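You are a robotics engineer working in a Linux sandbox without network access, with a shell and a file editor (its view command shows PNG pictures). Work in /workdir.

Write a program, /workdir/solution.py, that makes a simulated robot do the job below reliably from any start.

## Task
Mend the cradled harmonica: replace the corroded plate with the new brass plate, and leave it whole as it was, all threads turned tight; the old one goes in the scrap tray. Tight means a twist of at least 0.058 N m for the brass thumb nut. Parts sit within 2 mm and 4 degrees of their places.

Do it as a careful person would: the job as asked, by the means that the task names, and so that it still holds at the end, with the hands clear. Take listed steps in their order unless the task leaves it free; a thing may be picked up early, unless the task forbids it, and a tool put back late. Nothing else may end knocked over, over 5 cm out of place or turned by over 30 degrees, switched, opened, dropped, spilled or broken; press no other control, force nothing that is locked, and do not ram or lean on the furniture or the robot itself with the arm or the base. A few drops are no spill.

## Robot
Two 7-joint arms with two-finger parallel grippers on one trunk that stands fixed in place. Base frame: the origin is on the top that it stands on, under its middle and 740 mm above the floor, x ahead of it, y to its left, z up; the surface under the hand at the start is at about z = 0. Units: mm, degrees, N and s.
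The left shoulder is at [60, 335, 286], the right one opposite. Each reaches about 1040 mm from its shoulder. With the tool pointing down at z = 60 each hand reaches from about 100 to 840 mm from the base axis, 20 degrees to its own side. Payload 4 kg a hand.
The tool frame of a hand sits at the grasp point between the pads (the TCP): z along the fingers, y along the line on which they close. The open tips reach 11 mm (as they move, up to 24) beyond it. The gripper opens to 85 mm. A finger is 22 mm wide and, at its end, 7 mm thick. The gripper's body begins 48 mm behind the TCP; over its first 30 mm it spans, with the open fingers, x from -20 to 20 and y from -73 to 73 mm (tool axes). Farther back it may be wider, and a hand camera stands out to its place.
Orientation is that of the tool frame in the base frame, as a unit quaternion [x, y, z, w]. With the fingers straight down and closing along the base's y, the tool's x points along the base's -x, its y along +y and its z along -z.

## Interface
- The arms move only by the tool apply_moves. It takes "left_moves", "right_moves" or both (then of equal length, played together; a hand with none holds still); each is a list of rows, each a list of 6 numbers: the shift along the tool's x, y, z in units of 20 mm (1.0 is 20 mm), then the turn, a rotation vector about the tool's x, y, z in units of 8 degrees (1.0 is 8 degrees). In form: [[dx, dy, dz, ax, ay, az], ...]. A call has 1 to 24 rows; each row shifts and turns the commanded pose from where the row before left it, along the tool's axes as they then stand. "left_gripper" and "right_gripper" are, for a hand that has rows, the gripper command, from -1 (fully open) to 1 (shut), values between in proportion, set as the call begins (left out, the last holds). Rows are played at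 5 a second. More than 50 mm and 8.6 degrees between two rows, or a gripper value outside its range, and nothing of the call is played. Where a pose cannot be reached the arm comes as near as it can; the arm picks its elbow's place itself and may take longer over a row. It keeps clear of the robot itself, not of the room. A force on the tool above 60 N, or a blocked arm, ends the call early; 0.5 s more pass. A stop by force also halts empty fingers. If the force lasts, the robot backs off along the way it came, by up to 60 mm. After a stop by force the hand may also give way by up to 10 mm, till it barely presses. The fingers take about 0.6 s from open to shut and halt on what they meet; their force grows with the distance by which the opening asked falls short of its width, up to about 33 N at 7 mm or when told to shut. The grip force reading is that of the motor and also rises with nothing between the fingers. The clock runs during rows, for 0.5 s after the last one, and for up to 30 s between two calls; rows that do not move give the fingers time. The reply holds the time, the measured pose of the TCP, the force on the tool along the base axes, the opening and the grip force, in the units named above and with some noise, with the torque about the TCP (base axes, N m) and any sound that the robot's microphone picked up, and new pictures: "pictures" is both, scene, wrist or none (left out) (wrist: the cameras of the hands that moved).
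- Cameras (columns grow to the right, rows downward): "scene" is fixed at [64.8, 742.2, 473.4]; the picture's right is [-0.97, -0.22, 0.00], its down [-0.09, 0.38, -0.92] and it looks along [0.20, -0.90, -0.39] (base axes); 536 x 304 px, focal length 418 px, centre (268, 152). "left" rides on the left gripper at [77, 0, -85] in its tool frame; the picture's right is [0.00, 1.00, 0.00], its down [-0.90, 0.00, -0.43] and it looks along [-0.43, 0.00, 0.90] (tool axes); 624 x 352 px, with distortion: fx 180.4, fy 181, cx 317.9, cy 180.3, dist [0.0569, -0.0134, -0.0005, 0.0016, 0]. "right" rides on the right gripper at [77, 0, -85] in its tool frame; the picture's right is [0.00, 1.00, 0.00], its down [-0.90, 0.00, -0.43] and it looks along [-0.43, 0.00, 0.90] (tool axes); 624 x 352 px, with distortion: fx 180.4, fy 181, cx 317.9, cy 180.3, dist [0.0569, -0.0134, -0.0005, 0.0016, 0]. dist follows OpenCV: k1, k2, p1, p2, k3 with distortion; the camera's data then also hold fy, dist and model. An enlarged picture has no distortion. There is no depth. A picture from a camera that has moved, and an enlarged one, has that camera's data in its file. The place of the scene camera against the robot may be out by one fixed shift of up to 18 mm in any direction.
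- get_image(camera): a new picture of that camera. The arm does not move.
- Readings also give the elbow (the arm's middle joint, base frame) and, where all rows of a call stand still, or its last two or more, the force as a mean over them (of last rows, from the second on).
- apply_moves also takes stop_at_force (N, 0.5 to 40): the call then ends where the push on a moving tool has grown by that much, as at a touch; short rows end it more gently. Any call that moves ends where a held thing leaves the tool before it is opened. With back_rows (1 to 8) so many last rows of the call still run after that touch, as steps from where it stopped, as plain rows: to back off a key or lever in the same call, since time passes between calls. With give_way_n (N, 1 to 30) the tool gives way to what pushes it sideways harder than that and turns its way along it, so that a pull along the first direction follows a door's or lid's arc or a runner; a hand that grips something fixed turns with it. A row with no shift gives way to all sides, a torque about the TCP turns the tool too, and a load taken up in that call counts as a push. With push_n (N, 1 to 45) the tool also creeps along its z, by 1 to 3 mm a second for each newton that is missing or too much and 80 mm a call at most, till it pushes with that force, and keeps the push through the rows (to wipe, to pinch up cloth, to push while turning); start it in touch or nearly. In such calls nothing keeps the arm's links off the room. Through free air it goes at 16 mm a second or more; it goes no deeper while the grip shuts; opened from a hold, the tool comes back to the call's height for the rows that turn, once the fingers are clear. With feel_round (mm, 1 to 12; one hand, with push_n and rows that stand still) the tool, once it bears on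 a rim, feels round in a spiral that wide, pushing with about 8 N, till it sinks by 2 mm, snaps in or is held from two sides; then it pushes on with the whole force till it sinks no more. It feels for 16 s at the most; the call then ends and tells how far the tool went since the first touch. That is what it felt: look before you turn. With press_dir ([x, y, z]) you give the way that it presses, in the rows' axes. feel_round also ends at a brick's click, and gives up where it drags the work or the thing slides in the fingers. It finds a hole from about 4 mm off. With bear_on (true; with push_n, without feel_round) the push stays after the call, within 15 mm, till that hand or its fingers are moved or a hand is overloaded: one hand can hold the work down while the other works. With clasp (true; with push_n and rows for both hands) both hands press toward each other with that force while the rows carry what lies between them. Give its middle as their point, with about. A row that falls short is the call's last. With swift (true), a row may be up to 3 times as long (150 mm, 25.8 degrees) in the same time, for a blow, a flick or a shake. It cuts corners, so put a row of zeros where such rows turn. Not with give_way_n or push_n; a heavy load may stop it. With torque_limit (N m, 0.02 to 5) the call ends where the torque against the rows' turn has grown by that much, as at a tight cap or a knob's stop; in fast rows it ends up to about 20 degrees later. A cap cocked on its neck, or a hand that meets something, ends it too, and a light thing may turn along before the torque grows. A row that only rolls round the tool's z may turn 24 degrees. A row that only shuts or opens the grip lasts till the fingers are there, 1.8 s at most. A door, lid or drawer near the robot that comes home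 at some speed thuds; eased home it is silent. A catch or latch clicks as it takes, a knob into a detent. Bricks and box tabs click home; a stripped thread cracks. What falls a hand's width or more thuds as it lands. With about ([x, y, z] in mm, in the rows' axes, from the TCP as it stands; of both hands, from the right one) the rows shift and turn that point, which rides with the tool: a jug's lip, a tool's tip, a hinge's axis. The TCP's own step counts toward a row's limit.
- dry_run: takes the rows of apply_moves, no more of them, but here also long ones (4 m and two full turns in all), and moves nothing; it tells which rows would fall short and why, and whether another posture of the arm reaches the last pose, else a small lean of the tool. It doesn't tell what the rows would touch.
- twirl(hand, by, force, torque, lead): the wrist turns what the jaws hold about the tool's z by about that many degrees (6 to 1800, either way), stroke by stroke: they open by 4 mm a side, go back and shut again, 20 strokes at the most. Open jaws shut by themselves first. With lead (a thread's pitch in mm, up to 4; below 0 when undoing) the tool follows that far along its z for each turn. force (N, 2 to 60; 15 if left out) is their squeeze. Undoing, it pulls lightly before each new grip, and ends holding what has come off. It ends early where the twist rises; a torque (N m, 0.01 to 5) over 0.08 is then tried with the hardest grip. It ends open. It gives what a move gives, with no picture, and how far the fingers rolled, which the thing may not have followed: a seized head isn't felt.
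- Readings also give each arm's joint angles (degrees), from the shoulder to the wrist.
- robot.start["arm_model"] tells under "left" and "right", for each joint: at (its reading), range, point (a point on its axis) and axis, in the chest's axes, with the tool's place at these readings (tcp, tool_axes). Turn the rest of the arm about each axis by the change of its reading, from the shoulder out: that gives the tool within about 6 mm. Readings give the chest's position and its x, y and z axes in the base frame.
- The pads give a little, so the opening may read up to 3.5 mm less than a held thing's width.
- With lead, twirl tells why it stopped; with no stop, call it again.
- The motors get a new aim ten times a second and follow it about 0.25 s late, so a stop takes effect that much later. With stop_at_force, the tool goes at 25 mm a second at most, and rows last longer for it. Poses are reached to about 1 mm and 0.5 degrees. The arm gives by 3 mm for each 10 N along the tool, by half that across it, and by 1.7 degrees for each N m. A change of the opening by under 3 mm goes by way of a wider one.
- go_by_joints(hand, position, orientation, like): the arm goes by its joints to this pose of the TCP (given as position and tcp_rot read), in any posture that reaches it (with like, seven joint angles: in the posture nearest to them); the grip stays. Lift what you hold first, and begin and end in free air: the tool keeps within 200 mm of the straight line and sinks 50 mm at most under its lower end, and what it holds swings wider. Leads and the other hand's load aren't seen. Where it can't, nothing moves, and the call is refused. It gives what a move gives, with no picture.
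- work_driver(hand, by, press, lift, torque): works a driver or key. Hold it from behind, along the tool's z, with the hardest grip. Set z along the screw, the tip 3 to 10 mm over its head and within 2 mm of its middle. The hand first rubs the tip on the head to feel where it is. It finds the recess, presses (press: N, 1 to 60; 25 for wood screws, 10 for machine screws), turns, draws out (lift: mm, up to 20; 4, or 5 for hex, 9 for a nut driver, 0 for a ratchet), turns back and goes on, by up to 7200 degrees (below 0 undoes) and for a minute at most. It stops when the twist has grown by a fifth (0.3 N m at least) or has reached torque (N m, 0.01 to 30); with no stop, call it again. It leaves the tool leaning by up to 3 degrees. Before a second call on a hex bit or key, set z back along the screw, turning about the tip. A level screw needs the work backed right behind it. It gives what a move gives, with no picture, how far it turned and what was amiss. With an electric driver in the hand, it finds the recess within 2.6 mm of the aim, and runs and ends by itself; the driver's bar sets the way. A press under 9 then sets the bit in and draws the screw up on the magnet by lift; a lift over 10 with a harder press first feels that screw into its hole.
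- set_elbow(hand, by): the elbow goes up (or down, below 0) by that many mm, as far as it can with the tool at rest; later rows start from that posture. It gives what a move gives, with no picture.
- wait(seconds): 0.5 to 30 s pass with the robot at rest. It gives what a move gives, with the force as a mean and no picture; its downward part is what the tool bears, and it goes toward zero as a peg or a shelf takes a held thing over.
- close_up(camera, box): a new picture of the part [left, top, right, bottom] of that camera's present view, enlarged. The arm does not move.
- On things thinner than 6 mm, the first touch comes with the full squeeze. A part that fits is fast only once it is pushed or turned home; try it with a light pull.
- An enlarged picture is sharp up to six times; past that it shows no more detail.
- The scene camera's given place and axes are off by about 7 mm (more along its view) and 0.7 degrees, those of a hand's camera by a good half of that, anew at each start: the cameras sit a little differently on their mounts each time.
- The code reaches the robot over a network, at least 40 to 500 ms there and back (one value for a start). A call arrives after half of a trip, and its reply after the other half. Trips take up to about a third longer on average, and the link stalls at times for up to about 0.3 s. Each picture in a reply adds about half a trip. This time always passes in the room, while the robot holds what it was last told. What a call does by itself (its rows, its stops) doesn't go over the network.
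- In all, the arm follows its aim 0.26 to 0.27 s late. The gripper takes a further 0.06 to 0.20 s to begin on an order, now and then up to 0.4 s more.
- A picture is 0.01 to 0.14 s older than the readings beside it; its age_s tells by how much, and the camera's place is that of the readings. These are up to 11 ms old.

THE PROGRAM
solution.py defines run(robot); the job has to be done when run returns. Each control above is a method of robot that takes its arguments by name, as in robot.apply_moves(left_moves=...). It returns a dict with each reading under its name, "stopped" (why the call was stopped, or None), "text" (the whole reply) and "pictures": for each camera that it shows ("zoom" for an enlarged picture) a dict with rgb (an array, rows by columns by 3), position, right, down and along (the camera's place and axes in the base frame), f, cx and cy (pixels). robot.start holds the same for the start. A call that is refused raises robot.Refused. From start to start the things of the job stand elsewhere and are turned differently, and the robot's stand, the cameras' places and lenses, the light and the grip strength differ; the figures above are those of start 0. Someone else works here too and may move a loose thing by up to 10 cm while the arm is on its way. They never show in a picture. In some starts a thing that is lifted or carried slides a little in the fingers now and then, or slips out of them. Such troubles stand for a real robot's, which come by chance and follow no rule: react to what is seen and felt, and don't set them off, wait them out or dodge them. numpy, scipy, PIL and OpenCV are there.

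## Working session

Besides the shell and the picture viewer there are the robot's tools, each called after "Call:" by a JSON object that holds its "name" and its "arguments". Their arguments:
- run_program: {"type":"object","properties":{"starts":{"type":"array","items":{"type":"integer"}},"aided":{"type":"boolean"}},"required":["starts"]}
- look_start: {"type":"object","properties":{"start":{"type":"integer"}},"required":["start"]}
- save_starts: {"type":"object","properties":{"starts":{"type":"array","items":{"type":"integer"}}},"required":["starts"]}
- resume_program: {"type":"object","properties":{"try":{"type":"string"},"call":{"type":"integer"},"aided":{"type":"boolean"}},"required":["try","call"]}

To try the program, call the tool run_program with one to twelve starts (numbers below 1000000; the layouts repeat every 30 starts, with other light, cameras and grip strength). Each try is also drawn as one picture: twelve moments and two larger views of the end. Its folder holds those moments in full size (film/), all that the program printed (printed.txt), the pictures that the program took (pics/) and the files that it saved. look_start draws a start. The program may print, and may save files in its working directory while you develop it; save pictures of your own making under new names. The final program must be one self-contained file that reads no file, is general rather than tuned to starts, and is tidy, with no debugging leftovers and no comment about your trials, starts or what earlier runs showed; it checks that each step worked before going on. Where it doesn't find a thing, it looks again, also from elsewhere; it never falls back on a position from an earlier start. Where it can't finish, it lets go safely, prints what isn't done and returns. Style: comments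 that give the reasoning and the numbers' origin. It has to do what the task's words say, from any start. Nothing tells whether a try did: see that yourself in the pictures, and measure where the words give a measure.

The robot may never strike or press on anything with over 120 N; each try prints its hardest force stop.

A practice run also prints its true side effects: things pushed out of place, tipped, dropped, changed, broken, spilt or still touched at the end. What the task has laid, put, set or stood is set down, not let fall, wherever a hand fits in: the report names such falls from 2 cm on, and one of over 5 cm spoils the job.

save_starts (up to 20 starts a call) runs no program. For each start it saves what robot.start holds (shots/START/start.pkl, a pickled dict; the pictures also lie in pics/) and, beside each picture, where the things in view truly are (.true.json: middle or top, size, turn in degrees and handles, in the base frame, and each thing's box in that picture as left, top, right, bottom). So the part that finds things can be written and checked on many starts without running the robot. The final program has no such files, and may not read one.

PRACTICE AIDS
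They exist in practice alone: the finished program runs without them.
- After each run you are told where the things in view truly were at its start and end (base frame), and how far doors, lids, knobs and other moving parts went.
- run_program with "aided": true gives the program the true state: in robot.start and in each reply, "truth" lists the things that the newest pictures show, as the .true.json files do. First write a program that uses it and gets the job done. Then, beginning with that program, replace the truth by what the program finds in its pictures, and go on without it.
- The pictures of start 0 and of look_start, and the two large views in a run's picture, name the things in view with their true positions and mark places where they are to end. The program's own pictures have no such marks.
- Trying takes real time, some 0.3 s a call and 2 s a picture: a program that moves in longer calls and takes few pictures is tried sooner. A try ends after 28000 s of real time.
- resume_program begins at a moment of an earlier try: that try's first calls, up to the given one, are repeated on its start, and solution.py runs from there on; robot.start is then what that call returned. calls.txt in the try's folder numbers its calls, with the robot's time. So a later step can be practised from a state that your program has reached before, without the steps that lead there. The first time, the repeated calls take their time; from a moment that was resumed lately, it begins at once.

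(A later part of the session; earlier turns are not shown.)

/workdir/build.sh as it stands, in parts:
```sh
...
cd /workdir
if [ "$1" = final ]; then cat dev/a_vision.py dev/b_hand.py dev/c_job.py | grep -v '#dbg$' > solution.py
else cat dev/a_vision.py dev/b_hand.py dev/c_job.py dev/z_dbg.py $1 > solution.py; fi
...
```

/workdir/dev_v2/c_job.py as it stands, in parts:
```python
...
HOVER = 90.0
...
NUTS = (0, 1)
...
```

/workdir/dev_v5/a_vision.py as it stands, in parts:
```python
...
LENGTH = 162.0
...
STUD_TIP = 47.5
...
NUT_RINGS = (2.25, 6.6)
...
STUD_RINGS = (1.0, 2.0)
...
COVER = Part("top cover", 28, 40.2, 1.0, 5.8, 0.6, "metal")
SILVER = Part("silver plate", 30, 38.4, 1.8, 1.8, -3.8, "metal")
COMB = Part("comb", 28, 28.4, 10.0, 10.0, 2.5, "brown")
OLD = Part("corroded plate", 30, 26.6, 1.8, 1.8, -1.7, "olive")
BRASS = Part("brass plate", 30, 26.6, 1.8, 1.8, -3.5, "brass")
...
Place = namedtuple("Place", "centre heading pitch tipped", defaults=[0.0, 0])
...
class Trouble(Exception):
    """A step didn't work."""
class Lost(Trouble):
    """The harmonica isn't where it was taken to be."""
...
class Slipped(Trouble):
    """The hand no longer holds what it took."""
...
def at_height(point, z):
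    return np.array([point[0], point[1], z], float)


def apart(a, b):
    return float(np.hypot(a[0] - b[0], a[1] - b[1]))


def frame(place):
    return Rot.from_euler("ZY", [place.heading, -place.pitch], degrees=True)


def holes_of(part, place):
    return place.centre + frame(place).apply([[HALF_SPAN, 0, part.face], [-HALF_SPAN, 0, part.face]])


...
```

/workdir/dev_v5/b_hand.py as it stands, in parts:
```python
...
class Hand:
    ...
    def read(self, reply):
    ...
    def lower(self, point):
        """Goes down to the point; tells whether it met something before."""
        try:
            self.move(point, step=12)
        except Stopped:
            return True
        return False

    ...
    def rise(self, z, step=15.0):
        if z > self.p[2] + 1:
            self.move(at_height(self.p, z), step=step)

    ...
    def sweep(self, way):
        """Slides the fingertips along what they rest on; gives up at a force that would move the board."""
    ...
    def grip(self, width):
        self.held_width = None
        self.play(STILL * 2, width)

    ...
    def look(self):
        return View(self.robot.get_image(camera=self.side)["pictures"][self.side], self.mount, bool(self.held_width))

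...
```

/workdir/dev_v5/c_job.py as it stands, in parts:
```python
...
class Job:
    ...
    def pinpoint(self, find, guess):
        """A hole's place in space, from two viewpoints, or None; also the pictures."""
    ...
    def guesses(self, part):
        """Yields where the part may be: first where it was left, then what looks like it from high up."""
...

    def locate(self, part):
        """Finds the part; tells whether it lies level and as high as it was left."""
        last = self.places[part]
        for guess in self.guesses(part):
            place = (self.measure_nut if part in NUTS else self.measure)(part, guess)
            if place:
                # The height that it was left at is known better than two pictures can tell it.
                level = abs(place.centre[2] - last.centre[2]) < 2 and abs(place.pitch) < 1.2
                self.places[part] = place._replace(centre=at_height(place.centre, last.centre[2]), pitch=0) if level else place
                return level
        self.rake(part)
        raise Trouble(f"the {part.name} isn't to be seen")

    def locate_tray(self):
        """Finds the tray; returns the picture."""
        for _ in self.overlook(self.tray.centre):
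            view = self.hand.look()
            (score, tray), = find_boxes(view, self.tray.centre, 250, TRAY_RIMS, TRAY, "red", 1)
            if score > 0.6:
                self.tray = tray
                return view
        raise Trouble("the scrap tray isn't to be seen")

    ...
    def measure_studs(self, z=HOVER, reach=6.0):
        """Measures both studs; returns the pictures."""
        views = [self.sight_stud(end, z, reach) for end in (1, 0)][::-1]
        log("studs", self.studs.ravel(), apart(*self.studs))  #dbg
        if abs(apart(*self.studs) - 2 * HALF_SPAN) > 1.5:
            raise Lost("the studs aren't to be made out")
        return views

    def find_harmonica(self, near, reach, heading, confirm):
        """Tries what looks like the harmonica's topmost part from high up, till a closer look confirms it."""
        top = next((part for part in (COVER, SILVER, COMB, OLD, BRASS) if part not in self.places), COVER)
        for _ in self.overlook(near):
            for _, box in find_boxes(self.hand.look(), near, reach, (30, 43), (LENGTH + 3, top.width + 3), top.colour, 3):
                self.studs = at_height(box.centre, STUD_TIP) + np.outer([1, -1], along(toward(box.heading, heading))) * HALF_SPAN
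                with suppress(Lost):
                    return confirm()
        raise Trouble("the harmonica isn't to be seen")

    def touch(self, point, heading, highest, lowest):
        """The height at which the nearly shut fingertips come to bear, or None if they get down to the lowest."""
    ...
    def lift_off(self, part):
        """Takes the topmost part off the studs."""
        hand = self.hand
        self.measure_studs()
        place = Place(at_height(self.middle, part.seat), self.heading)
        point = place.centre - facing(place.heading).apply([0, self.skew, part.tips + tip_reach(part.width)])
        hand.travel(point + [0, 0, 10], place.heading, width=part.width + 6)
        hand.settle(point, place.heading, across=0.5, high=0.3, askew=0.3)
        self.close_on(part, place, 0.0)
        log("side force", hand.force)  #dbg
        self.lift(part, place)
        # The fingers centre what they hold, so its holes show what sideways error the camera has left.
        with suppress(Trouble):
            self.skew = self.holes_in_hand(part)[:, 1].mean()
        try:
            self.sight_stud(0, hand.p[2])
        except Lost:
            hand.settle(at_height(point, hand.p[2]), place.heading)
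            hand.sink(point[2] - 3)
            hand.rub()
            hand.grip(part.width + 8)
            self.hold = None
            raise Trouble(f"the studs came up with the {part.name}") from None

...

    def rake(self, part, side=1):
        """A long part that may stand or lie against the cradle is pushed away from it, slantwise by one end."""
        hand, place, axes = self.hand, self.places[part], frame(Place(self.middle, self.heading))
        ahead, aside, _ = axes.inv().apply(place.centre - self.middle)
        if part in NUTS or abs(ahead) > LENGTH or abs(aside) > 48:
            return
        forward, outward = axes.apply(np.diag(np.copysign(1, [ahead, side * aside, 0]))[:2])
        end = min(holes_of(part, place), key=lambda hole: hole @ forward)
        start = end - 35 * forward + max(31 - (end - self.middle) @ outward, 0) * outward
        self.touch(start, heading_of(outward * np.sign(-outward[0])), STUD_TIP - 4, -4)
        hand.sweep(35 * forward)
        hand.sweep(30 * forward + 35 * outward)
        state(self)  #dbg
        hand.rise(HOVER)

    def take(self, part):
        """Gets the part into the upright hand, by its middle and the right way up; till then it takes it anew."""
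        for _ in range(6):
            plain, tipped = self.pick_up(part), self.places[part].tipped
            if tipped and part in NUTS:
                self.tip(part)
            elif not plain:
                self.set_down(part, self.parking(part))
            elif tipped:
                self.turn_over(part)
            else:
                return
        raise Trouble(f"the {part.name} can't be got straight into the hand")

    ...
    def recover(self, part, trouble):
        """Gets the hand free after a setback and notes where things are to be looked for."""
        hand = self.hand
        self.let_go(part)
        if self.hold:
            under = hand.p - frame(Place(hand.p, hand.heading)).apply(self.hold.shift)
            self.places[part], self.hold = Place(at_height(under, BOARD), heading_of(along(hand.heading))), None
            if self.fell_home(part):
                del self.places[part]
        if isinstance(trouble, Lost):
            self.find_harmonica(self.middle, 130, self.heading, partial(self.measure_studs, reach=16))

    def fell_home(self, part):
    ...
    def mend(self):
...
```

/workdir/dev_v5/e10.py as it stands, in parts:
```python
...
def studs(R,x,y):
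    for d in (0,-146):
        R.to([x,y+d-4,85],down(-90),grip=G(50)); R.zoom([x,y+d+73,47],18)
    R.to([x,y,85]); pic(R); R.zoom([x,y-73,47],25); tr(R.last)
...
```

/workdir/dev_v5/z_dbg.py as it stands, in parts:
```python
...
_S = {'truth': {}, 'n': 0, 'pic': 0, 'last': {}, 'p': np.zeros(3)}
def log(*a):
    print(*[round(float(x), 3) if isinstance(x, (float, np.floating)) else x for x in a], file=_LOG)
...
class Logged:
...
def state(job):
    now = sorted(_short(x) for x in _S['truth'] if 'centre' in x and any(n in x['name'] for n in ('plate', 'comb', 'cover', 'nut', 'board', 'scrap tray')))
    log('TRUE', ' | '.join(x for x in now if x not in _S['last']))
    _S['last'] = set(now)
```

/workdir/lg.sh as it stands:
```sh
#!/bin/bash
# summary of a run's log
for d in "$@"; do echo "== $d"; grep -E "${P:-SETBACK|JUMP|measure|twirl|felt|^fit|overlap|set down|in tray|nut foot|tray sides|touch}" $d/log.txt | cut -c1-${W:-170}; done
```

```bash
cd /workdir && python3 - <<'EOF'
s=open('dev/c_job.py').read()
old=s[s.index("    def locate(self, part):"):s.index("    def locate_tray(self):")]
new='''    def locate(self, part):
        """Finds the part; tells whether it lies level and as high as it was left."""
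        last = self.places[part]
        for side in (1, -1, 0):
            for guess in self.guesses(part):
                place = (self.measure_nut if part in NUTS else self.measure)(part, guess)
                if place:
                    # The height that it was left at is known better than two pictures can tell it.
                    level = abs(place.centre[2] - last.centre[2]) < 2 and abs(place.pitch) < 1.2
                    self.places[part] = place._replace(centre=at_height(place.centre, last.centre[2]), pitch=0) if level else place
                    return level
            if not side or not self.rake(part, side):
                raise Trouble(f"the {part.name} isn't to be seen")

'''
s=s.replace(old,new)
old=s[s.index("    def rake(self, part, side=1):"):s.index("    def take(self, part):")]
new='''    def rake(self, part, side=None):
        """Pushes a long part away from the cradle, slantwise by one end; tells whether it is near enough for that.

        With a side, the part wasn't seen and may stand on edge on that side (1) or the other one (-1).
        """
        hand, place, axes = self.hand, self.places[part], frame(Place(self.middle, self.heading))
        ahead, aside, _ = axes.inv().apply(place.centre - self.middle)
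        if part in NUTS or abs(ahead) > LENGTH or abs(aside) > 55:
            return False
        forward, outward = axes.apply(np.diag(np.copysign(1, [-ahead, (side or 1) * aside, 0]))[:2])
        end = min(holes_of(part, place), key=lambda hole: hole @ forward)
        out = (end - self.middle) @ outward
        if side:
            self.touch(end - 31 * forward + (30 - out) * outward, self.heading + 90, STUD_TIP - 4, -4)
        else:
            self.touch(end - 24 * forward + max(35 - out, 0) * outward, self.heading, STUD_TIP - 4, -4)
        hand.sweep((24 if side else 6) * forward)
        hand.sweep(30 * forward + 50 * outward)
        log("RAKE", part.name, side, "ahead", ahead, "aside", aside)  #dbg
        state(self)  #dbg
        hand.rise(HOVER)
        return True

'''
s=s.replace(old,new)
s=s.replace('''            return
        self.measure_studs()
        self.take(part)
''','''            return
        # The part may have fallen so that it hides a stud; they are sighted again once it is in the hand.
        with suppress(Lost):
            self.measure_studs()
        self.take(part)
''')
s=s.replace('''            self.find_harmonica(self.middle, 130, self.heading, partial(self.measure_studs, reach=16))
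''','''            self.find_harmonica(self.middle, 130, self.heading, self.confirm_studs)
''')
s=s.replace('''    def find_harmonica(self, near''','''    def confirm_studs(self):
        """The holes of a waiting part can pass for studs from one viewpoint, but they lie 20 mm or more lower."""
        self.measure_studs(reach=16)
        tip, _ = self.pinpoint(partial(find_ring, STUD_RINGS if NUTS[0] in self.places else NUT_RINGS), self.studs[0])
        log("confirm", tip)  #dbg
        if tip is None or tip[2] < STUD_TIP - 5:
            raise Lost("the studs aren't to be made out")

    def find_harmonica(self, near''')
open('dev/c_job.py','w').write(s)
EOF
cat > dev/x11.py <<'EOF'

# full job with staged drops
def _truth(job, key):
    return [x for x in _S['truth'] if key in x['name'] and 'centre' in x]
KEY = {COVER: 'top cover', SILVER: 'silver', COMB: 'comb', OLD: 'corroded', BRASS: 'brass plate', NUTS[0]: 'nut', NUTS[1]: 'nut'}
def run(robot):
    robot = Logged(robot)
    job = Job(robot); hand = job.hand
    rng = np.random.default_rng(int(abs(robot.start['right_position'][0] * 10)) + SEED)
    names = {'unscrew': NUTS, 'park': [COVER, SILVER, COMB], 'scrap': [OLD], 'install': [BRASS, COMB, SILVER, COVER], 'screw_on': NUTS}
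    options = [(k, p) for k, ps in names.items() for p in ps if WANT(k, p)]
    plan = {options[i]: rng.uniform(*RANGE(options[i][1])) for i in rng.permutation(len(options))[:COUNT]}
    now = {}
    persist, move = job.persist, hand.move
    def my_persist(step, part):
        now['key'] = (step.__name__, part); now.pop('drop', None)
        t0 = hand.reply['clock']
        try:
            persist(step, part)
        finally:
            if 'drop' in now:
                print('>>', step.__name__, part.name, now['drop'], 'took', round(hand.reply['clock'] - t0))
    def my_move(point, heading=None, lean=0.0, **how):
        d = plan.get(now.get('key'))
        if d and hand.held_width and job.hold and apart(point, hand.p) > 15:
            part = now['key'][1]
            home = job.studs[NUTS.index(part)] if part in NUTS else job.middle
            ts = np.linspace(0, 1, 300)
            ds = np.array([apart(hand.p + t * (np.array(point) - hand.p), home) for t in ts]) - d
            cross = np.nonzero(ds[1:] * ds[:-1] < 0)[0]
            if len(cross):
                t = ts[cross[0]]
                del plan[now['key']]
                h = None if heading is None else hand.heading + t * (heading - hand.heading)
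                move(hand.p + t * (np.array(point) - hand.p), h, lean)
                w = hand.width
                hand.grip(w + 9); hand.grip(w - 7); hand.look()
                x = min(_truth(job, KEY[part]), key=lambda x: apart(x['centre'], hand.p), default=None)
                now['drop'] = 'at %s -> %s' % (np.round(hand.p - home)[:2].astype(int).tolist(), x and '%s y%d t%d' % (np.round(np.subtract(x['centre'], at_height(home, 0))).astype(int).tolist(), x['yaw'], x['tilt']))
                log('DROP', part.name, now['drop'])
                raise Slipped('dropped')
        return move(point, heading, lean, **how)
    job.persist, hand.move = my_persist, my_move
    job.mend()
SEED = 0
COUNT = 3
WANT = lambda k, p: p in (COVER, SILVER, COMB)
RANGE = lambda p: (3, 47) if p in NUTS else (3, 45) if p in (COVER, SILVER, COMB) else (3, 200)
EOF
./build.sh dev/x11.py
```

```text
built
```

Call:
{"name": "run_program", "arguments": {"starts": [26,28,13], "aided": true}}

```text
start 26: the program ran to its end; ended at 2279 s after 1369 calls; force stops 0; side effects: none; picture: runs/046_start26/film.png
truly, at the start (base frame, mm): brass plate middle [212.0, -120.0, 18.0], turned -90.0 degrees; wooden comb middle [217.0, 95.0, 33.0], turned -90.0 degrees; silver plate middle [217.0, 95.0, 39.0], turned -90.0 degrees; top cover middle [217.0, 95.0, 43.0], turned -90.0 degrees; brass thumb nut middle [217.0, 168.0, 47.0], turned -90.0 degrees; brass thumb nut middle [217.0, 22.0, 47.0], turned -90.0 degrees; corroded plate middle [217.0, 95.0, 28.0], turned -90.0 degrees; harp scrap top [317.0, -115.0, 13.0], turned -90.0 degrees; harmonica leaflet middle [487.0, -25.0, 133.0], turned -92.0 degrees; scrap tray middle [317.0, -115.0, 19.0], turned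 -90.0 degrees; blue plug middle [459.0, -278.0, 6.0], turned -90.0 degrees; blue plug middle [459.0, -323.0, 6.0], turned -90.0 degrees; blue patch lead middle [362.0, -301.0, 3.0]; repair board middle [262.0, 95.0, 13.0], turned -90.0 degrees; red plug middle [459.0, 469.0, 6.0], turned -90.0 degrees; red patch lead middle [362.0, 492.0, 3.0]
truly, at the end (base frame, mm): brass plate middle [217.0, 84.0, 28.0], turned -90.0 degrees; wooden comb middle [251.0, 78.0, 23.0], turned -90.0 degrees; silver plate middle [333.0, 139.0, 16.0], turned -91.0 degrees; top cover middle [333.0, 140.0, 12.0], turned -92.0 degrees; brass thumb nut middle [216.0, 215.0, 15.0], turned 157.0 degrees; brass thumb nut middle [216.0, -16.0, 15.0], turned 157.0 degrees; corroded plate middle [313.0, -119.0, 14.0], turned -91.0 degrees; harp scrap top [315.0, -115.0, 13.0], turned -90.0 degrees; red plug middle [459.0, 469.0, 6.0], turned -90.0 degrees; red patch lead middle [362.0, 492.0, 3.0]; red plug middle [459.0, 514.0, 6.0], turned -90.0 degrees; repair board middle [262.0, 95.0, 13.0], turned -90.0 degrees; lower cover middle [217.0, 84.0, 34.0], turned -90.0 degrees; red t-shirt middle [347.0, 683.0, 48.0]; harmonica leaflet middle [491.0, -28.0, 133.0], turned -93.0 degrees; white tub middle [325.0, 675.0, 43.0], turned -90.0 degrees
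top cover: dropped
>> park top cover at [22, -8] -> [45, -9, 12] y-92 t180 took 215
silver plate: it slipped out of the fingers
comb: dropped
>> park comb at [36, -9] -> [35, -8, 14] y-90 t0 took 363
brass plate: the harmonica isn't where it was
brass plate: the brass plate has slid in the fingers
brass plate: it slipped out of the fingers
brass plate: the studs aren't to be made out
brass plate: the harmonica isn't where it was
comb: dropped
comb: the fingers missed the comb
comb: the fingers missed the comb
comb: the comb isn't to be seen
comb: the comb isn't to be seen
comb: the comb isn't to be seen
>> install comb at [1, -8] -> [36, -6, 23] y-90 t92 took 570
Stopped: six tries with the comb failed. Not done: put on the comb, put on the silver plate, put on the top cover, tighten the right nut, tighten the left nut, check on the corroded plate

start 28: the program ran to its end; ended at 1745 s after 962 calls; force stops 0; side effects: none; picture: runs/046_start28/film.png
truly, at the start (base frame, mm): brass plate middle [212.0, -70.0, 18.0], turned -90.0 degrees; wooden comb middle [217.0, 145.0, 33.0], turned -90.0 degrees; silver plate middle [217.0, 145.0, 39.0], turned -90.0 degrees; top cover middle [217.0, 145.0, 43.0], turned -90.0 degrees; brass thumb nut middle [217.0, 218.0, 47.0], turned -90.0 degrees; brass thumb nut middle [217.0, 72.0, 47.0], turned -90.0 degrees; corroded plate middle [217.0, 145.0, 28.0], turned -90.0 degrees; harp scrap top [317.0, -65.0, 13.0], turned -90.0 degrees; scrap tray middle [317.0, -65.0, 19.0], turned -90.0 degrees; red plug middle [459.0, 519.0, 6.0], turned -90.0 degrees; red plug middle [459.0, 564.0, 6.0], turned -90.0 degrees; harmonica leaflet middle [513.0, 195.0, 133.0], turned -83.0 degrees; red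 patch lead middle [362.0, 542.0, 3.0]; blue plug middle [459.0, -228.0, 6.0], turned -90.0 degrees; repair board middle [262.0, 145.0, 13.0], turned -90.0 degrees; lower cover middle [217.0, 145.0, 34.0], turned -90.0 degrees
truly, at the end (base frame, mm): brass plate middle [216.0, 145.0, 28.0], turned -90.0 degrees; wooden comb middle [216.0, 145.0, 34.0], turned -90.0 degrees; silver plate middle [217.0, 145.0, 39.0], turned -90.0 degrees; top cover middle [325.0, 194.0, 12.0], turned -90.0 degrees; brass thumb nut middle [215.0, 268.0, 15.0], turned 158.0 degrees; brass thumb nut middle [215.0, 33.0, 15.0], turned 157.0 degrees; corroded plate middle [314.0, -66.0, 14.0], turned -91.0 degrees; harp scrap top [315.0, -65.0, 13.0], turned -90.0 degrees; repair board middle [262.0, 145.0, 13.0], turned -90.0 degrees; lower cover middle [217.0, 145.0, 34.0], turned -90.0 degrees; harmonica leaflet middle [513.0, 195.0, 133.0], turned -83.0 degrees; scrap tray middle [315.0, -65.0, 19.0], turned -90.0 degrees; red t-shirt middle [347.0, 733.0, 48.0]; red patch lead middle [362.0, 542.0, 3.0]; white tub middle [325.0, 725.0, 43.0], turned -90.0 degrees; red plug middle [459.0, 564.0, 6.0], turned -90.0 degrees
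silver plate: dropped
silver plate: it slipped out of the fingers
>> park silver plate at [0, -5] -> [0, -4, 48] y-90 t0 took 653
silver plate: dropped
>> install silver plate at [41, 4] -> [41, 3, 10] y-91 t0 took 259
top cover: dropped
>> install top cover at [23, -7] -> [45, -8, 12] y-90 t180 took 165
Stopped: it found no way there; nothing moved. Not done: put on the top cover, tighten the right nut, tighten the left nut, check on the corroded plate

start 13: the program ran to its end; ended at 1127 s after 536 calls; force stops 0; side effects: none; picture: runs/046_start13/film.png
truly, at the start (base frame, mm): brass plate middle [262.0, -170.0, 18.0], turned -90.0 degrees; wooden comb middle [267.0, 45.0, 33.0], turned -90.0 degrees; silver plate middle [267.0, 45.0, 39.0], turned -90.0 degrees; top cover middle [267.0, 45.0, 43.0], turned -90.0 degrees; brass thumb nut middle [267.0, 118.0, 47.0], turned -90.0 degrees; brass thumb nut middle [267.0, -28.0, 47.0], turned -90.0 degrees; corroded plate middle [267.0, 45.0, 28.0], turned -90.0 degrees; harp scrap top [367.0, -165.0, 13.0], turned -90.0 degrees; blue plug middle [509.0, -328.0, 6.0], turned -90.0 degrees; blue patch lead middle [412.0, -351.0, 3.0]; blue plug middle [509.0, -373.0, 6.0], turned -90.0 degrees; scrap tray middle [367.0, -165.0, 19.0], turned -90.0 degrees; harmonica leaflet middle [557.0, 126.0, 133.0], turned -83.0 degrees; trackball ball middle [227.0, -341.0, 31.0], turned 99.0 degrees; green t-shirt middle [369.0, -539.0, 50.0]; small white dish middle [227.0, -341.0, 10.0], turned -81.0 degrees
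truly, at the end (base frame, mm): brass plate middle [261.0, -168.0, 18.0], turned -90.0 degrees; wooden comb middle [266.0, 48.0, 33.0], turned -90.0 degrees; silver plate middle [266.0, 48.0, 39.0], turned -90.0 degrees; top cover middle [266.0, 48.0, 43.0], turned -90.0 degrees; brass thumb nut middle [266.0, 120.0, 47.0], turned -90.0 degrees; brass thumb nut middle [266.0, -26.0, 51.0], turned -44.0 degrees; corroded plate middle [266.0, 48.0, 28.0], turned -90.0 degrees; harp scrap top [366.0, -163.0, 13.0], turned -90.0 degrees; lower cover middle [266.0, 47.0, 34.0], turned -90.0 degrees; repair board middle [311.0, 47.0, 13.0], turned -90.0 degrees; scrap tray middle [366.0, -163.0, 19.0], turned -90.0 degrees; red t-shirt middle [397.0, 633.0, 48.0]; harmonica leaflet middle [557.0, 126.0, 133.0], turned -83.0 degrees; white tub middle [375.0, 625.0, 43.0], turned -90.0 degrees; trackball ball middle [227.0, -341.0, 31.0], turned 99.0 degrees; small white dish middle [227.0, -341.0, 10.0], turned -81.0 degrees
right nut: it slipped out of the fingers
right nut: the right nut doesn't come off
right nut: the right nut doesn't come off
right nut: the right nut doesn't come off
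right nut: the right nut doesn't come off
right nut: the right nut doesn't come off
Stopped: six tries with the right nut failed. Not done: unscrew the right nut, unscrew the left nut, take off the top cover, take off the silver plate, take off the comb, scrap the corroded plate, put on the brass plate, put on the comb, put on the silver plate, put on the top cover, tighten the right nut, tighten the left nut, check on the corroded plate
```

```bash
cd /workdir && n=$(grep -n "SETBACK" runs/046_start13/log.txt | head -1 | cut -d: -f1); sed -n "$((n-14)),$((n+22))p" runs/046_start13/log.txt | cut -c1-200 | sed 's/ T \[[^]]*\]//; s/ J \[[^]]*\]//'; grep -E "^pull|SETBACK" runs/046_start13/log.txt | head -30
```

```text
  #71 t129 n14  p [266.1 -28.3  72.6] h247.3 F [0.5 1.7 1.8] w 12.8 g 9.9 
  #72 t134 n15 {'right_': 0.51} p [265.7 -27.8  72. ] h-67.4 F [ 0.2 -0.6  0.9] w 20.5 g 0.1 
  #73 t136 n2 {'right_': 0.79} p [265.9 -28.   72.3] h-67.3 F [0.1 0.1 0.1] w 12.8 g 10.2 
  #74 t140 n14  p [267.2 -28.1  72.8] h248.0 F [ 0.   0.  -1.2] w 12.8 g 9.5 
  #75 t146 n15 {'right_': 0.51} p [265.9 -28.1  72.7] h-68.0 F [-0.9  0.2  0.5] w 20.6 g 0.0 
  #76 t147 n2 {'right_': 0.79} p [266.5 -28.5  72.9] h-67.6 F [ 0.2  0.1 -0. ] w 12.5 g 10.0 
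  #77 t152 n14  p [266.4 -27.6  73.4] h247.4 F [ 0.  -0.4  0.2] w 12.5 g 9.5 
  #78 t157 n15 {'right_': 0.51} p [265.9 -27.8  71.9] h-67.6 F [ 0.  -0.6  0.3] w 20.4 g 0.0 
  #79 t158 n2 {'right_': 0.79} p [265.9 -27.9  72.9] h-67.5 F [0.1 0.4 1.4] w 12.7 g 10.1 
  #80 t162 n14  p [266.7 -28.2  73.3] h247.6 F [ 0.3 -0.7  0. ] w 12.7 g 10.4 
  #81 t164 n3 {'push_n': 3} p [266.4 -28.5  76.3] h247.4 F [ 0.   0.1 -0.1] w 12.7 g 10.2 
  #82 t165 n4  p [266.3 -28.5  76.1] h247.4 F [ 0.  -0.2 -0.2] w 12.7 g 10.3 
pull right nut True -0.16
  #83 t167 n3 {'push_n': 3} p [266.1 -28.2  80.4] h247.4 F [ 0.1 -0.   1.6] w 9.5 g 0.1 ['stopped in row 3 (right hand): the held thing left th
SETBACK unscrew right nut it slipped out of the fingers
TRUE brasn [267, -28, 51] y-45 t0 z[45, 56] | brasn [267, 118, 47] y-90 t0 z[41, 52] | brasp [262, -170, 18] y-90 t0 z[17, 19] | corrp [267, 45, 28] y-90 t0 z[27, 29] | lowec [267, 45, 34] y-90 t0 z[2
  #84 t168 n2 {'right_': 0.64} p [266.1 -28.1  80.4] h247.4 F [ 0.2  0.  -0.1] w 15.1 g 0.1 
  #85 t169 n1  p [266.7 -28.3  90.8] h247.4 F [1.  0.3 0.2] w 15.1 g 0.0 
  #86 t171 n3  p [266.4 -28.5  90.3] h179.7 F [-0.7 -1.2 -0.4] w 15.1 g 0.1 
  #87 t172 n5  p [344.4 -27.1  90.1] h180.1 F [-0.2 -0.4  0.1] w 15.1 g 0.0 
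  #88 close_up [268, 40, 372, 128]
ring (2.25, 6.6) score 0.96 at [265.99 -28.03  49.  ] from [266.7 -28.3  20. ]
  #89 t174 n4  p [341.   41.8  89.4] h180.2 F [-0.2  0.2 -0.4] w 15.1 g 0.0 
  #90 close_up [135, 27, 261, 139]
ring (2.25, 6.6) score 0.99 at [266.16 -30.16  53.  ] from [265.64 -27.51  33.  ]
nut top [266.25 -28.33  56.38]
  #91 t177 n7  p [330.8  43.1 234. ] h180.1 F [ 0.1 -0.2  0.7] w 15.1 g 0.0 
  #92 close_up [178, 0, 462, 216]
claim Place(centre=array([324.79,  44.71,   9.  ]), heading=np.float64(90.01455097145814), pitch=0.0, tipped=0) 0.0
claim Place(centre=array([374.29,  92.71,   9.  ]), heading=np.float64(90.01455097145814), pitch=0.0, tipped=0) 0.0
claim Place(centre=array([266.29, 161.71,   9.  ]), heading=np.float64(90.01455097145814), pitch=0.0, tipped=0) 0.0
claim Place(centre=array([266.29, -67.79,   9.  ]), heading=np.float64(90.01455097145814), pitch=0.0, tipped=0) 0.0
  #93 t179 n4  p [331.1  45.  234.7] h89.8 F [-0.4 -0.7  0.7] w 15.1 g 0.0 
  #94 t182 n11  p [ 266.5 -121.6   91.7] h90.0 F [-0.3  0.  -0.3] w 15.1 g 0.0 
  #95 close_up [272, 0, 378, 105]
ring (2.25, 6.6) score 0.98 at [266.   -27.99  53.2 ] from [266.3  -28.14  53.2 ]
  #96 t185 n7  p [ 266.4 -121.2   90.5] h-67.7 F [0.2 0.7 0. ] w 15.1 g 0.0 
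pull right nut True -0.16
SETBACK unscrew right nut it slipped out of the fingers
pull right nut True -1.1
pull right nut True -1.16
pull right nut True -0.73
pull right nut True -1.2
pull right nut True -1.19
pull right nut True -1.08
SETBACK unscrew right nut the right nut doesn't come off
pull right nut True -0.93
pull right nut True -1.3
pull right nut True -0.88
pull right nut True -1.01
pull right nut True -0.97
pull right nut True -1.21
SETBACK unscrew right nut the right nut doesn't come off
pull right nut True -1.36
pull right nut True -1.12
pull right nut True -0.89
pull right nut True -1.08
pull right nut True -1.2
pull right nut True -1.23
SETBACK unscrew right nut the right nut doesn't come off
pull right nut True -0.88
pull right nut True -1.11
pull right nut True -0.98
pull right nut True -1.0
pull right nut True -0.8
pull right nut True -1.37
SETBACK unscrew right nut the right nut doesn't come off
```

```bash
cd /workdir && n=$(grep -n "SETBACK" runs/046_start13/log.txt | head -1 | cut -d: -f1); sed -n "$((n+23)),$((n+62))p" runs/046_start13/log.txt | cut -c1-200 | sed 's/ J \[[^]]*\]//'
```

```text
  #97 t187 n5 {'right_': 0.48} p [266.2 -27.   89. ] h-67.6 F [ 0.  -0.2  0.5] T [-0.03, -0.01, 0.01] w 21.8 g 0.1 
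  #98 t188 n5 {'stop_a': 4} p [266.7 -28.   72.7] h-67.6 F [-0.4  0.4 -0.5] T [-0.01, -0.01, 0.03] w 21.8 g 0.2 
  #99 t189 n1 {'stop_a': 4} p [266.5 -27.8  73. ] h-67.6 F [-0.1 -0.1  0.2] T [-0.01, -0.01, 0.02] w 21.8 g 0.1 
  #100 t190 n2 {'right_': 1.0} p [266.5 -27.8  73. ] h-67.6 F [-0.1 -0.2  0.1] T [0.02, -0.01, 0.02] w 12.5 g 30.4 
  #101 t195 n14  p [266.5 -28.3  73.8] h247.4 F [ 0.1 -2.1  0.1] T [0.02, -0.02, -0.07] w 13.1 g 30.1 
  #102 t200 n15 {'right_': 0.51} p [265.5 -26.7  74.2] h-67.6 F [-0.2 -0.3 -0.4] T [0.0, -0.02, 0.01] w 21.3 g 0.1 
  #103 t200 n1 {'stop_a': 4} p [265.9 -27.   73.8] h-67.4 F [0.8 0.5 0.3] T [-0.02, 0.01, 0.02] w 21.3 g 0.1 
  #104 t201 n1 {'stop_a': 4} p [266.1 -27.1  72.7] h-67.4 F [-0.2  0.3 -0.4] T [0.04, 0.03, 0.04] w 21.3 g 0.0 
  #105 t202 n1 {'stop_a': 4} p [266.  -27.2  72.7] h-67.4 F [-0.1 -0.1  0.3] T [0.03, 0.02, 0.01] w 21.3 g 0.1 
  #106 t203 n2 {'right_': 0.79} p [266.  -27.2  72.7] h-67.4 F [0.3 0.  0.4] T [0.02, -0.03, 0.02] w 13.0 g 12.3 
  #107 t208 n14  p [265.8 -28.8  73.7] h247.6 F [ 1.4 -2.6  2.3] T [-0.08, 0.0, 0.04] w 13.1 g 12.3 
  #108 t213 n15 {'right_': 0.51} p [265.8 -27.4  72.5] h-67.7 F [-0.2  0.7  0. ] T [0.01, -0.02, 0.0] w 20.5 g 0.2 
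  #109 t214 n2 {'right_': 0.79} p [265.9 -27.4  72.5] h-67.6 F [0.3 0.1 0.1] T [0.01, -0.01, 0.0] w 13.1 g 10.9 
  #110 t218 n14  p [266.3 -28.3  73.5] h247.3 F [-0.5 -2.   1.9] T [-0.08, 0.06, -0.01] w 13.0 g 10.8 
  #111 t223 n15 {'right_': 0.51} p [265.4 -27.6  73.2] h-67.8 F [0.2 0.9 0.1] T [-0.01, 0.0, -0.01] w 20.4 g 0.1 
  #112 t225 n2 {'right_': 0.79} p [265.9 -27.9  73.2] h-67.7 F [0.4 0.2 0.1] T [0.03, -0.01, 0.02] w 13.1 g 10.1 
  #113 t229 n14  p [266.1 -28.5  73.5] h247.8 F [ 1.  -3.8  2. ] T [-0.08, -0.02, -0.01] w 12.8 g 11.9 
  #114 t234 n15 {'right_': 0.51} p [265.7 -27.4  72.6] h-68.1 F [-0.8  0.3 -0.3] T [-0.02, 0.01, 0.02] w 20.1 g 0.1 
  #115 t236 n2 {'right_': 0.79} p [265.9 -28.5  72.4] h-68.0 F [ 0.5 -0.   0.1] T [0.0, -0.04, 0.0] w 13.2 g 10.3 
  #116 t240 n14  p [265.7 -29.1  73.2] h247.5 F [ 1.4 -1.7  2.2] T [-0.02, -0.03, -0.03] w 13.2 g 10.2 
  #117 t245 n15 {'right_': 0.51} p [265.7 -27.6  73.1] h-68.0 F [-0.8  0.   0.1] T [0.0, 0.01, 0.0] w 20.6 g 0.1 
  #118 t246 n2 {'right_': 0.79} p [265.7 -28.   73.4] h-68.0 F [0.2 0.3 0.6] T [0.04, -0.02, -0.01] w 13.2 g 10.1 
  #119 t251 n14  p [265.8 -28.5  73.6] h247.3 F [ 0.  -3.4  2.3] T [-0.06, -0.03, -0.01] w 13.0 g 11.3 
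  #120 t256 n15 {'right_': 0.51} p [265.3 -27.2  73.1] h-67.8 F [-0.7 -0.3 -0.2] T [-0.02, -0.08, 0.0] w 20.3 g 0.1 
  #121 t257 n1 {'stop_a': 4} p [265.4 -27.8  72.5] h-67.8 F [0.  0.1 0.5] T [-0.03, -0.03, 0.01] w 20.3 g 0.1 
  #122 t258 n2 {'right_': 0.79} p [266.  -28.7  72.6] h-67.7 F [0.3 0.4 0.2] T [0.0, -0.01, 0.0] w 13.3 g 10.0 
  #123 t262 n14  p [266.5 -28.3  73.4] h247.7 F [ 1.  -3.   1.4] T [-0.02, 0.03, -0.02] w 12.8 g 10.6 
  #124 t264 n3 {'push_n': 3} p [266.  -28.   76.1] h247.6 F [-0.  -1.4 -0.4] T [-0.03, 0.04, 0.03] w 12.8 g 10.3 
  #125 t265 n4  p [266.  -28.2  75.9] h247.6 F [ 0.1  0.5 -1.1] T [0.0, -0.04, -0.01] w 12.8 g 10.5 
pull right nut True -1.1
  #126 t266 n3 {'push_n': 1.5} p [265.8 -28.3  73.4] h247.6 F [ 0.2 -1.1 -0.5] T [0.0, 0.0, 0.01] w 12.8 g 10.5 
  #127 t271 n15 {'right_': 0.51} p [266.1 -27.4  74.1] h-67.8 F [-0.3  0.7 -0.2] T [0.02, -0.02, 0.0] w 20.4 g 0.1 
  #128 t272 n1 {'stop_a': 4} p [265.9 -26.7  73. ] h-67.6 F [-0.8  1.  -0.1] T [0.01, -0.04, 0.05] w 20.4 g 0.0 
  #129 t273 n1 {'stop_a': 4} p [265.9 -26.8  73. ] h-67.6 F [ 0.  -0.3 -0.3] T [0.01, 0.03, -0.02] w 20.4 g 0.1 
  #130 t274 n1 {'stop_a': 4} p [266.2 -27.8  72.7] h-67.6 F [-1.2 -0.2 -0.1] T [-0.02, 0.02, 0.02] w 20.4 g 0.1 
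  #131 t275 n2 {'right_': 0.79} p [266.2 -27.7  72.7] h-67.6 F [0.2 0.4 0.1] T [0.0, -0.01, -0.01] w 12.8 g 10.5 
  #132 t279 n14  p [266.7 -27.8  73.5] h247.6 F [ 0.2 -0.3  2.5] T [-0.03, -0.01, -0.02] w 13.4 g 10.9 
  #133 t281 n3 {'push_n': 3} p [266.7 -28.   76. ] h247.3 F [ 0.   0.4 -1. ] T [-0.04, -0.06, 0.01] w 12.9 g 10.5 
  #134 t282 n4  p [266.6 -28.   76. ] h247.3 F [ 0.3  0.2 -1.2] T [-0.02, 0.01, -0.01] w 12.9 g 10.7 
pull right nut True -1.16
```

```bash
cd /workdir && P="SETBACK|JUMP|DROP|RAKE|^measure|overlap|^fit|^TRUE|confirm|^pull|in hand|^studs|^grasp" W=210 ./lg.sh runs/046_start26 | awk '/DROP top/{f=1} f' | head -120
```

```text
DROP top cover at [22, -8] -> [45, -9, 12] y-92 t180
SETBACK park top cover dropped
TRUE topc [261, 86, 12] y-92 t180 z[9, 15]
measure top cover [260.16  86.5    9.29] 87.81 0.089 span 146.186 dots [0.06 0.03]
overlap 0.0 0 -4.475
JUMP top cover [261.0, 88.0, 12.0] -> topc [262, 93, 12] y-90 t180 z[9, 15] call 201 hand [267.2   1.2  33. ]
JUMP top cover [262.0, 93.0, 12.0] -> topc [263, 98, 12] y-88 t180 z[9, 15] call 202 hand [276.5   6.7  33.2]
RAKE top cover None ahead -8.302 aside -44.141
TRUE brasn [216, -16, 14] y157 t0 z[9, 20] | brasn [216, 215, 14] y157 t0 z[9, 20] | brasp [212, -120, 18] y-90 t0 z[17, 18] | corrp [216, 94, 28] y-90 t0 z[27, 28] | lowec [217, 94, 34] y-90 t0 z[21, 47] | sil
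measure top cover [262.04  99.16   8.63] 92.08 0.015 span 145.876 dots [0.03 0.07]
overlap 0.0 0 0.125
JUMP top cover [263.0, 98.0, 12.0] -> topc [264, 92, 12] y-91 t180 z[9, 15] call 232 hand [270.4 184.   33.3]
JUMP top cover [264.0, 92.0, 12.0] -> topc [265, 87, 12] y-92 t180 z[9, 15] call 233 hand [279.8 178.6  33.1]
JUMP top cover [265.0, 87.0, 12.0] -> topc [266, 81, 12] y-95 t180 z[9, 15] call 234 hand [290.9 171.4  33.2]
RAKE top cover None ahead 4.354 aside -46.088
TRUE silvp [216, 94, 39] y-90 t0 z[38, 40] | topc [267, 77, 12] y-97 t180 z[9, 15]
measure top cover [266.58  77.39   9.15] 82.826 -0.027 span 145.722 dots [0.04 0.03]
overlap 0.0 0 5.825
grasp top cover 28.0 shift [ 0.19  0.1  23.9 ] lean 0
pull top cover True -0.1
TRUE brasn [216, -16, 15] y157 t0 z[9, 20] | brasn [216, 215, 15] y157 t0 z[9, 20] | brasp [212, -120, 18] y-90 t0 z[17, 19] | corrp [216, 94, 28] y-90 t0 z[27, 29] | lowec [217, 94, 34] y-90 t0 z[21, 48] | sil
studs [215.8  167.56  47.5  215.9   21.73  47.5 ] 145.826
grasp silver plate 30.2 shift [ 0.45 -0.55 19.9 ] lean 0.0
pull silver plate True -0.47
TRUE silvp [217, 94, 54] y-90 t0 z[53, 55] | topc [326, 143, 12] y-90 t180 z[9, 15]
in hand [ 71.48  -1.02  18.1  -73.18  -1.28  18.1 ] span 144.657
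JUMP silver plate [215.0, 72.0, 54.0] -> silvp [262, 99, 10] y-88 t0 z[9, 11] call 304 hand [273.1 109.9  73.1]
SETBACK park silver plate it slipped out of the fingers
TRUE silvp [262, 99, 10] y-88 t0 z[9, 11]
measure silver plate [261.06  99.15   8.91] 91.915 0.384 span 146.021 dots [1.   0.04]
measure top cover [325.12 142.69   9.14] 90.066 0.185 span 145.837 dots [0.05 0.03]
overlap -6.868 35 -19.323
JUMP silver plate [262.0, 98.0, 10.0] -> silvp [264, 92, 10] y-90 t0 z[9, 10] call 340 hand [269.1 183.6  33.2]
JUMP silver plate [264.0, 92.0, 10.0] -> silvp [265, 87, 10] y-91 t0 z[9, 10] call 341 hand [279.1 178.5  33.1]
JUMP silver plate [265.0, 87.0, 10.0] -> silvp [266, 80, 10] y-93 t0 z[9, 10] call 342 hand [289.9 171.6  33. ]
JUMP top cover [326.0, 143.0, 12.0] -> topc [331, 140, 12] y-90 t180 z[9, 15] call 344 hand [308.1 159.9  33.4]
RAKE silver plate None ahead 4.527 aside -45.251
TRUE silvp [267, 78, 10] y-94 t0 z[9, 11] | topc [331, 140, 12] y-90 t180 z[9, 15]
measure silver plate [266.26  78.53   8.68] 86.404 0.24 span 146.044 dots [1.   0.03]
measure top cover [330.44 140.43   9.13] 89.929 0.34 span 145.938 dots [0.06 0.02]
overlap -6.868 35 1.977
grasp silver plate 29.7 shift [-6.88  0.53 25.8 ] lean 35
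pull silver plate True -0.59
TRUE silvp [266, 78, 55] y-94 t0 z[54, 56]
studs [215.59 167.57  47.5  215.51  21.49  47.5 ] 146.074
grasp comb 27.8 shift [-0.23 -1.55 26.  ] lean 0.0
pull comb True -0.19
TRUE corrp [217, 94, 28] y-90 t0 z[27, 28] | lowec [217, 94, 34] y-90 t0 z[21, 47] | silvp [330, 140, 16] y-90 t0 z[15, 17] | woodc [217, 94, 57] y-90 t0 z[52, 62]
in hand [ 72.68  -1.13  15.99 -72.3   -1.14  16.  ] span 144.985
DROP comb at [36, -9] -> [35, -8, 14] y-90 t0
SETBACK park comb dropped
TRUE corrp [217, 94, 28] y-90 t0 z[27, 29] | lowec [217, 94, 34] y-90 t0 z[21, 48] | woodc [251, 86, 14] y-90 t0 z[9, 19]
measure comb [250.55  85.85   9.38] 90.079 0.108 span 146.115 dots [0.56 0.1 ]
overlap 0.0 0 -8.875
JUMP wooden comb [252.0, 87.0, 14.0] -> woodc [253, 93, 14] y-89 t0 z[9, 19] call 438 hand [261.5   0.9  33.1]
JUMP wooden comb [253.0, 93.0, 14.0] -> woodc [254, 99, 14] y-88 t0 z[9, 19] call 439 hand [271.5   7.5  33.3]
JUMP wooden comb [254.0, 99.0, 14.0] -> woodc [255, 105, 14] y-87 t0 z[9, 19] call 440 hand [282.5  13.4  33.1]
RAKE comb None ahead -8.48 aside -34.783
TRUE brasn [216, -16, 14] y157 t0 z[9, 20] | brasn [216, 215, 14] y157 t0 z[9, 20] | brasp [212, -120, 18] y-90 t0 z[17, 18] | corrp [217, 94, 28] y-90 t0 z[27, 28] | lowec [217, 94, 34] y-90 t0 z[21, 47] | sil
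measure comb [254.33 105.52   9.28] 93.449 -0.105 span 145.736 dots [0.54 0.08]
overlap 0.0 0 -9.075
JUMP wooden comb [255.0, 104.0, 14.0] -> woodc [256, 98, 14] y-88 t0 z[9, 19] call 477 hand [260.3 190.6  33.1]
JUMP wooden comb [256.0, 98.0, 14.0] -> woodc [257, 92, 14] y-89 t0 z[9, 19] call 478 hand [271.4 184.2  33.1]
JUMP wooden comb [257.0, 92.0, 14.0] -> woodc [258, 87, 14] y-90 t0 z[9, 19] call 479 hand [281.4 179.1  33.1]
RAKE comb None ahead 11.201 aside -38.496
TRUE corrp [216, 95, 28] y-90 t0 z[27, 28] | lowec [217, 95, 34] y-90 t0 z[21, 47] | woodc [258, 86, 14] y-91 t0 z[9, 19]
measure comb [257.49  86.71   9.55] 89.092 -0.264 span 145.493 dots [0.63 0.08]
overlap 0.0 0 -3.375
JUMP wooden comb [258.0, 88.0, 14.0] -> woodc [259, 94, 14] y-90 t0 z[9, 19] call 518 hand [266.8   1.9  33. ]
JUMP wooden comb [259.0, 94.0, 14.0] -> woodc [260, 100, 14] y-89 t0 z[9, 19] call 519 hand [277.5   7.7  33.1]
JUMP wooden comb [260.0, 100.0, 14.0] -> woodc [261, 105, 14] y-87 t0 z[9, 19] call 520 hand [287.1  13.7  33.2]
RAKE comb None ahead -7.587 aside -41.729
TRUE woodc [261, 105, 14] y-87 t0 z[9, 19]
measure comb [260.22 104.87   9.61] 92.99 0.332 span 145.86 dots [0.55 0.08]
overlap 0.0 0 4.125
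JUMP wooden comb [261.0, 103.0, 14.0] -> woodc [263, 98, 14] y-89 t0 z[9, 19] call 556 hand [267.  189.9  33.2]
JUMP wooden comb [263.0, 98.0, 14.0] -> woodc [263, 91, 14] y-90 t0 z[9, 19] call 557 hand [277.6 183.2  33.3]
JUMP wooden comb [263.0, 91.0, 14.0] -> woodc [264, 86, 14] y-91 t0 z[9, 19] call 558 hand [287.6 178.1  33. ]
JUMP silver plate [330.0, 140.0, 16.0] -> silvp [336, 139, 16] y-91 t0 z[15, 17] call 560 hand [307.6 165.3  33.2]
RAKE comb None ahead 10.579 aside -44.384
TRUE brasn [216, -16, 15] y157 t0 z[9, 20] | brasn [216, 215, 15] y157 t0 z[9, 20] | brasp [212, -120, 18] y-90 t0 z[17, 19] | corrp [216, 94, 28] y-90 t0 z[27, 29] | lowec [216, 94, 34] y-90 t0 z[21, 48] | sil
measure comb [264.11  83.59   9.06] 87.803 0.346 span 145.877 dots [0.53 0.08]
overlap 0.0 0 7.625
grasp comb 28.1 shift [ 0.31 -0.08 25.5 ] lean 0
pull comb True -0.26
TRUE woodc [264, 85, 58] y-92 t0 z[53, 63]
studs [215.4  167.56  47.5  215.53  21.51  47.5 ] 146.051
grasp corroded plate 29.8 shift [-0.34 -1.24 22.  ] lean 0.0
pull corroded plate True -0.59
TRUE corrp [217, 94, 54] y-90 t0 z[53, 55] | lowec [216, 94, 36] y-90 t2 z[21, 52] | woodc [274, 95, 14] y-90 t0 z[9, 19]
in hand [ 72.93  -0.96  20.2  -71.96  -0.89  20.19] span 144.894
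JUMP lower cover [216.0, 94.0, 36.0] -> lowec [217, 86, 37] y-90 t2 z[21, 52] call 623 hand [ 312.8 -119.4   72.1]
measure brass plate [ 211.11 -119.75   16.86] 89.883 -0.183 span 145.729 dots [0.72 0.03]
overlap 0.0 0 6.0
grasp brass plate 30.1 shift [-0.25  0.01 19.3 ] lean 0
pull brass plate True -0.73
TRUE brasp [212, -120, 54] y-90 t0 z[53, 54] | corrp [313, -119, 14] y-91 t0 z[13, 15] | lowec [217, 86, 37] y-90 t2 z[21, 52] | scrat [315, -115, 19] y-90 t0 z[9, 29]
SETBACK install brass plate the harmonica isn't where it was
TRUE brasp [216, 75, 54] y-90 t1 z[53, 56] | lowec [217, 87, 37] y-90 t2 z[21, 52]
pull brass plate True -0.63
studs [215.37 160.17  47.5  216.71  14.76  47.5 ] 145.414
confirm [215.54 160.06  48.13]
studs [215.7  160.2   47.5  216.94  14.82  47.5 ] 145.385
measure brass plate [271.31  93.88  19.4 ] 89.613 0.047 span 146.04 dots [0.81 0.12]
overlap 0.0 0 5.9
grasp brass plate 30.1 shift [ 0.12  0.31 19.3 ] lean 0
pull brass plate True -0.43
TRUE brasp [271, 94, 54] y-90 t0 z[54, 55] | woodc [271, 95, 14] y-91 t0 z[9, 19]
SETBACK install brass plate the brass plate has slid in the fingers
TRUE brasp [218, 65, 56] y-89 t0 z[55, 57]
pull brass plate True -0.56
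studs [215.67 160.16  47.5  216.75  14.99  47.5 ] 145.176
measure brass plate [272.59  95.76  19.08] 90.112 -0.001 span 145.833 dots [0.8  0.15]
overlap 0.0 0 6.0
grasp brass plate 30.0 shift [-0.36  0.29 19.5 ] lean 0
pull brass plate True -0.49
SETBACK install brass plate it slipped out of the fingers
TRUE brasp [273, 97, 20] y-90 t0 z[19, 21] | woodc [272, 95, 14] y-90 t0 z[9, 19]
studs [215.44 160.21  47.5  216.49  14.86  47.5 ] 145.35
measure brass plate [272.1  96.7  19.2] 90.165 0.3 span 145.811 dots [0.8  0.25]
```

```bash
cd /workdir && n=$(grep -n "grasp corroded plate" runs/046_start26/log.txt | head -1 | cut -d: -f1); sed -n "$((n-4)),$((n+24))p" runs/046_start26/log.txt | cut -c1-200 | sed 's/ J \[[^]]*\]//'; grep -n "lowec" runs/046_start26/log.txt | sed 's/.*\(lowec[^|]*\).*/\1/' | uniq | tail -12; ls runs/046_start26/ runs/046_start26/film | head -30; ls runs/046_start26/pics | wc -l
```

```text
  #610 t1080 n1 {'stop_a': 4} p [215.5  94.3  48.7] h90.2 F [-0.2 -0.1  0.1] T [-0.01, 0.02, 0.01] w 35.9 g 0.0 
  #611 t1081 n1 {'stop_a': 4} p [217.   94.4  48.5] h90.2 F [-0.3  0.5 -0.2] T [0.0, -0.07, 0.01] w 35.9 g 0.0 
  #612 t1082 n2 {'right_': 0.46} p [216.7  94.2  48.6] h90.2 F [ 0.4  0.3 -0. ] T [-0.05, -0.01, 0.07] w 29.8 g 25.5 
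  #613 t1083 n2  p [216.7  94.2  48.6] h90.2 F [ 0.2  0.6 -0.1] T [-0.01, 0.01, 0.01] w 29.8 g 26.1 
grasp corroded plate 29.8 shift [-0.34 -1.24 22.  ] lean 0.0
side force [ 0.16  0.55 -0.13]
  #614 t1086 n12 {'push_n': 3} p [216.6  94.1  55.1] h90.2 F [ 0.1  0.4 -0.8] T [-0.04, -0.02, 0.02] w 29.8 g 25.5 
  #615 t1089 n12 {'push_n': 3} p [216.6  94.3  61.3] h90.2 F [ 0.  -0.  -0.9] T [0.0, -0.03, 0.0] w 29.8 g 25.9 
  #616 t1091 n7 {'push_n': 3} p [216.3  93.8  71. ] h90.0 F [ 0.  -0.1 -0.7] T [-0.01, -0.01, 0.0] w 29.8 g 25.6 
  #617 t1093 n4  p [216.3  93.7  70.8] h90.2 F [-0.2 -0.  -0.6] T [0.01, 0.02, 0.01] w 29.8 g 25.9 
pull corroded plate True -0.59
  #618 t1094 n1  p [216.4  94.2  75. ] h90.0 F [-1.8 -0.4 -0.5] T [-0.02, 0.02, 0.01] w 29.8 g 25.8 
TRUE corrp [217, 94, 54] y-90 t0 z[53, 55] | lowec [216, 94, 36] y-90 t2 z[21, 52] | woodc [274, 95, 14] y-90 t0 z[9, 19]
  #619 close_up [276, 70, 380, 142]
hole score 0.89 at [215.26 167.29  54.59] from [216.46 167.14  54.59]
  #620 close_up [273, 259, 377, 331]
hole score 0.89 at [215.56  22.19  55.01] from [216.46  21.14  55.01]
in hand [ 72.93  -0.96  20.2  -71.96  -0.89  20.19] span 144.894
  #621 t1096 n2 {'stop_a': 4} p [214.7  74.1  75. ] h90.2 F [-0.2  0.7 -0.4] T [-0.01, 0.01, -0.04] w 29.8 g 25.8 
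  #622 close_up [273, 0, 393, 114]
ring (1.0, 2.0) score 0.72 at [215.7  167.11  47.5 ] from [215.4  167.56  47.5 ]
JUMP lower cover [216.0, 94.0, 36.0] -> lowec [217, 86, 37] y-90 t2 z[21, 52] call 623 hand [ 312.8 -119.4   72.1]
  #623 t1105 n10 {'stop_a': 4} p [ 312.8 -119.4   72.3] h90.2 F [ 0.6  0.1 -0.9] T [0.02, 0.02, 0.01] w 29.8 g 26.1 
  #624 get_image 
tray sides -12 [0 0 0 0] [ 3 15 30  0]
tray sides 12 [0 0 0 0] [15 15 30  0]
  #625 t1106 n2 {'stop_a': 4} p [ 313.  -119.1   71.8] h90.2 F [-0.1 -0.8 -0.7] T [-0.01, -0.04, -0.04] w 29.8 g 25.9 
  #626 t1108 n2 {'stop_a': 4} p [ 313.5 -118.7   51.9] h90.2 F [-0.1 -0.3  0.3] T [0.03, -0.02, 0.0] w 29.8 g 25.8 
  #627 t1111 n12 {'push_n': 2.5} p [ 313.9 -118.9   41.2] h89.6 F [ 0.2  0.  -0.6] T [-0.02, -0.01, -0.02] w 29.8 g 25.5 
lowec [217, 94, 34] y-90 t0 z[21, 47] 
lowec [217, 95, 34] y-90 t0 z[21, 47] 
lowec [216, 94, 34] y-90 t0 z[21, 48] 
lowec [216, 94, 36] y-90 t2 z[21, 52] 
lowec [217, 86, 37] y-90 t2 z[21, 52] call 623 hand [ 312.8 -119.4   72.1]
lowec [217, 86, 37] y-90 t2 z[21, 52] 
lowec [217, 87, 37] y-90 t2 z[21, 52]
lowec [217, 91, 37] y-90 t2 z[21, 52]
lowec [217, 84, 34] y-90 t0 z[21, 48] call 952 hand [216.6 -73.9  74.3]
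lowec [217, 84, 34] y-90 t0 z[21, 48]
lowec [217, 84, 34] y-90 t0 z[21, 47] 
lowec [217, 84, 34] y-90 t0 z[21, 48] 
runs/046_start26/:
calls.txt
film
film.png
log.txt
pics
printed.txt
solution.py

runs/046_start26/film:
00_0s.png
01_49s.png
02_99s.png
03_214s.png
04_339s.png
05_527s.png
06_725s.png
07_894s.png
08_1105s.png
09_1517s.png
10_1869s.png
11_2279s.png
680
```

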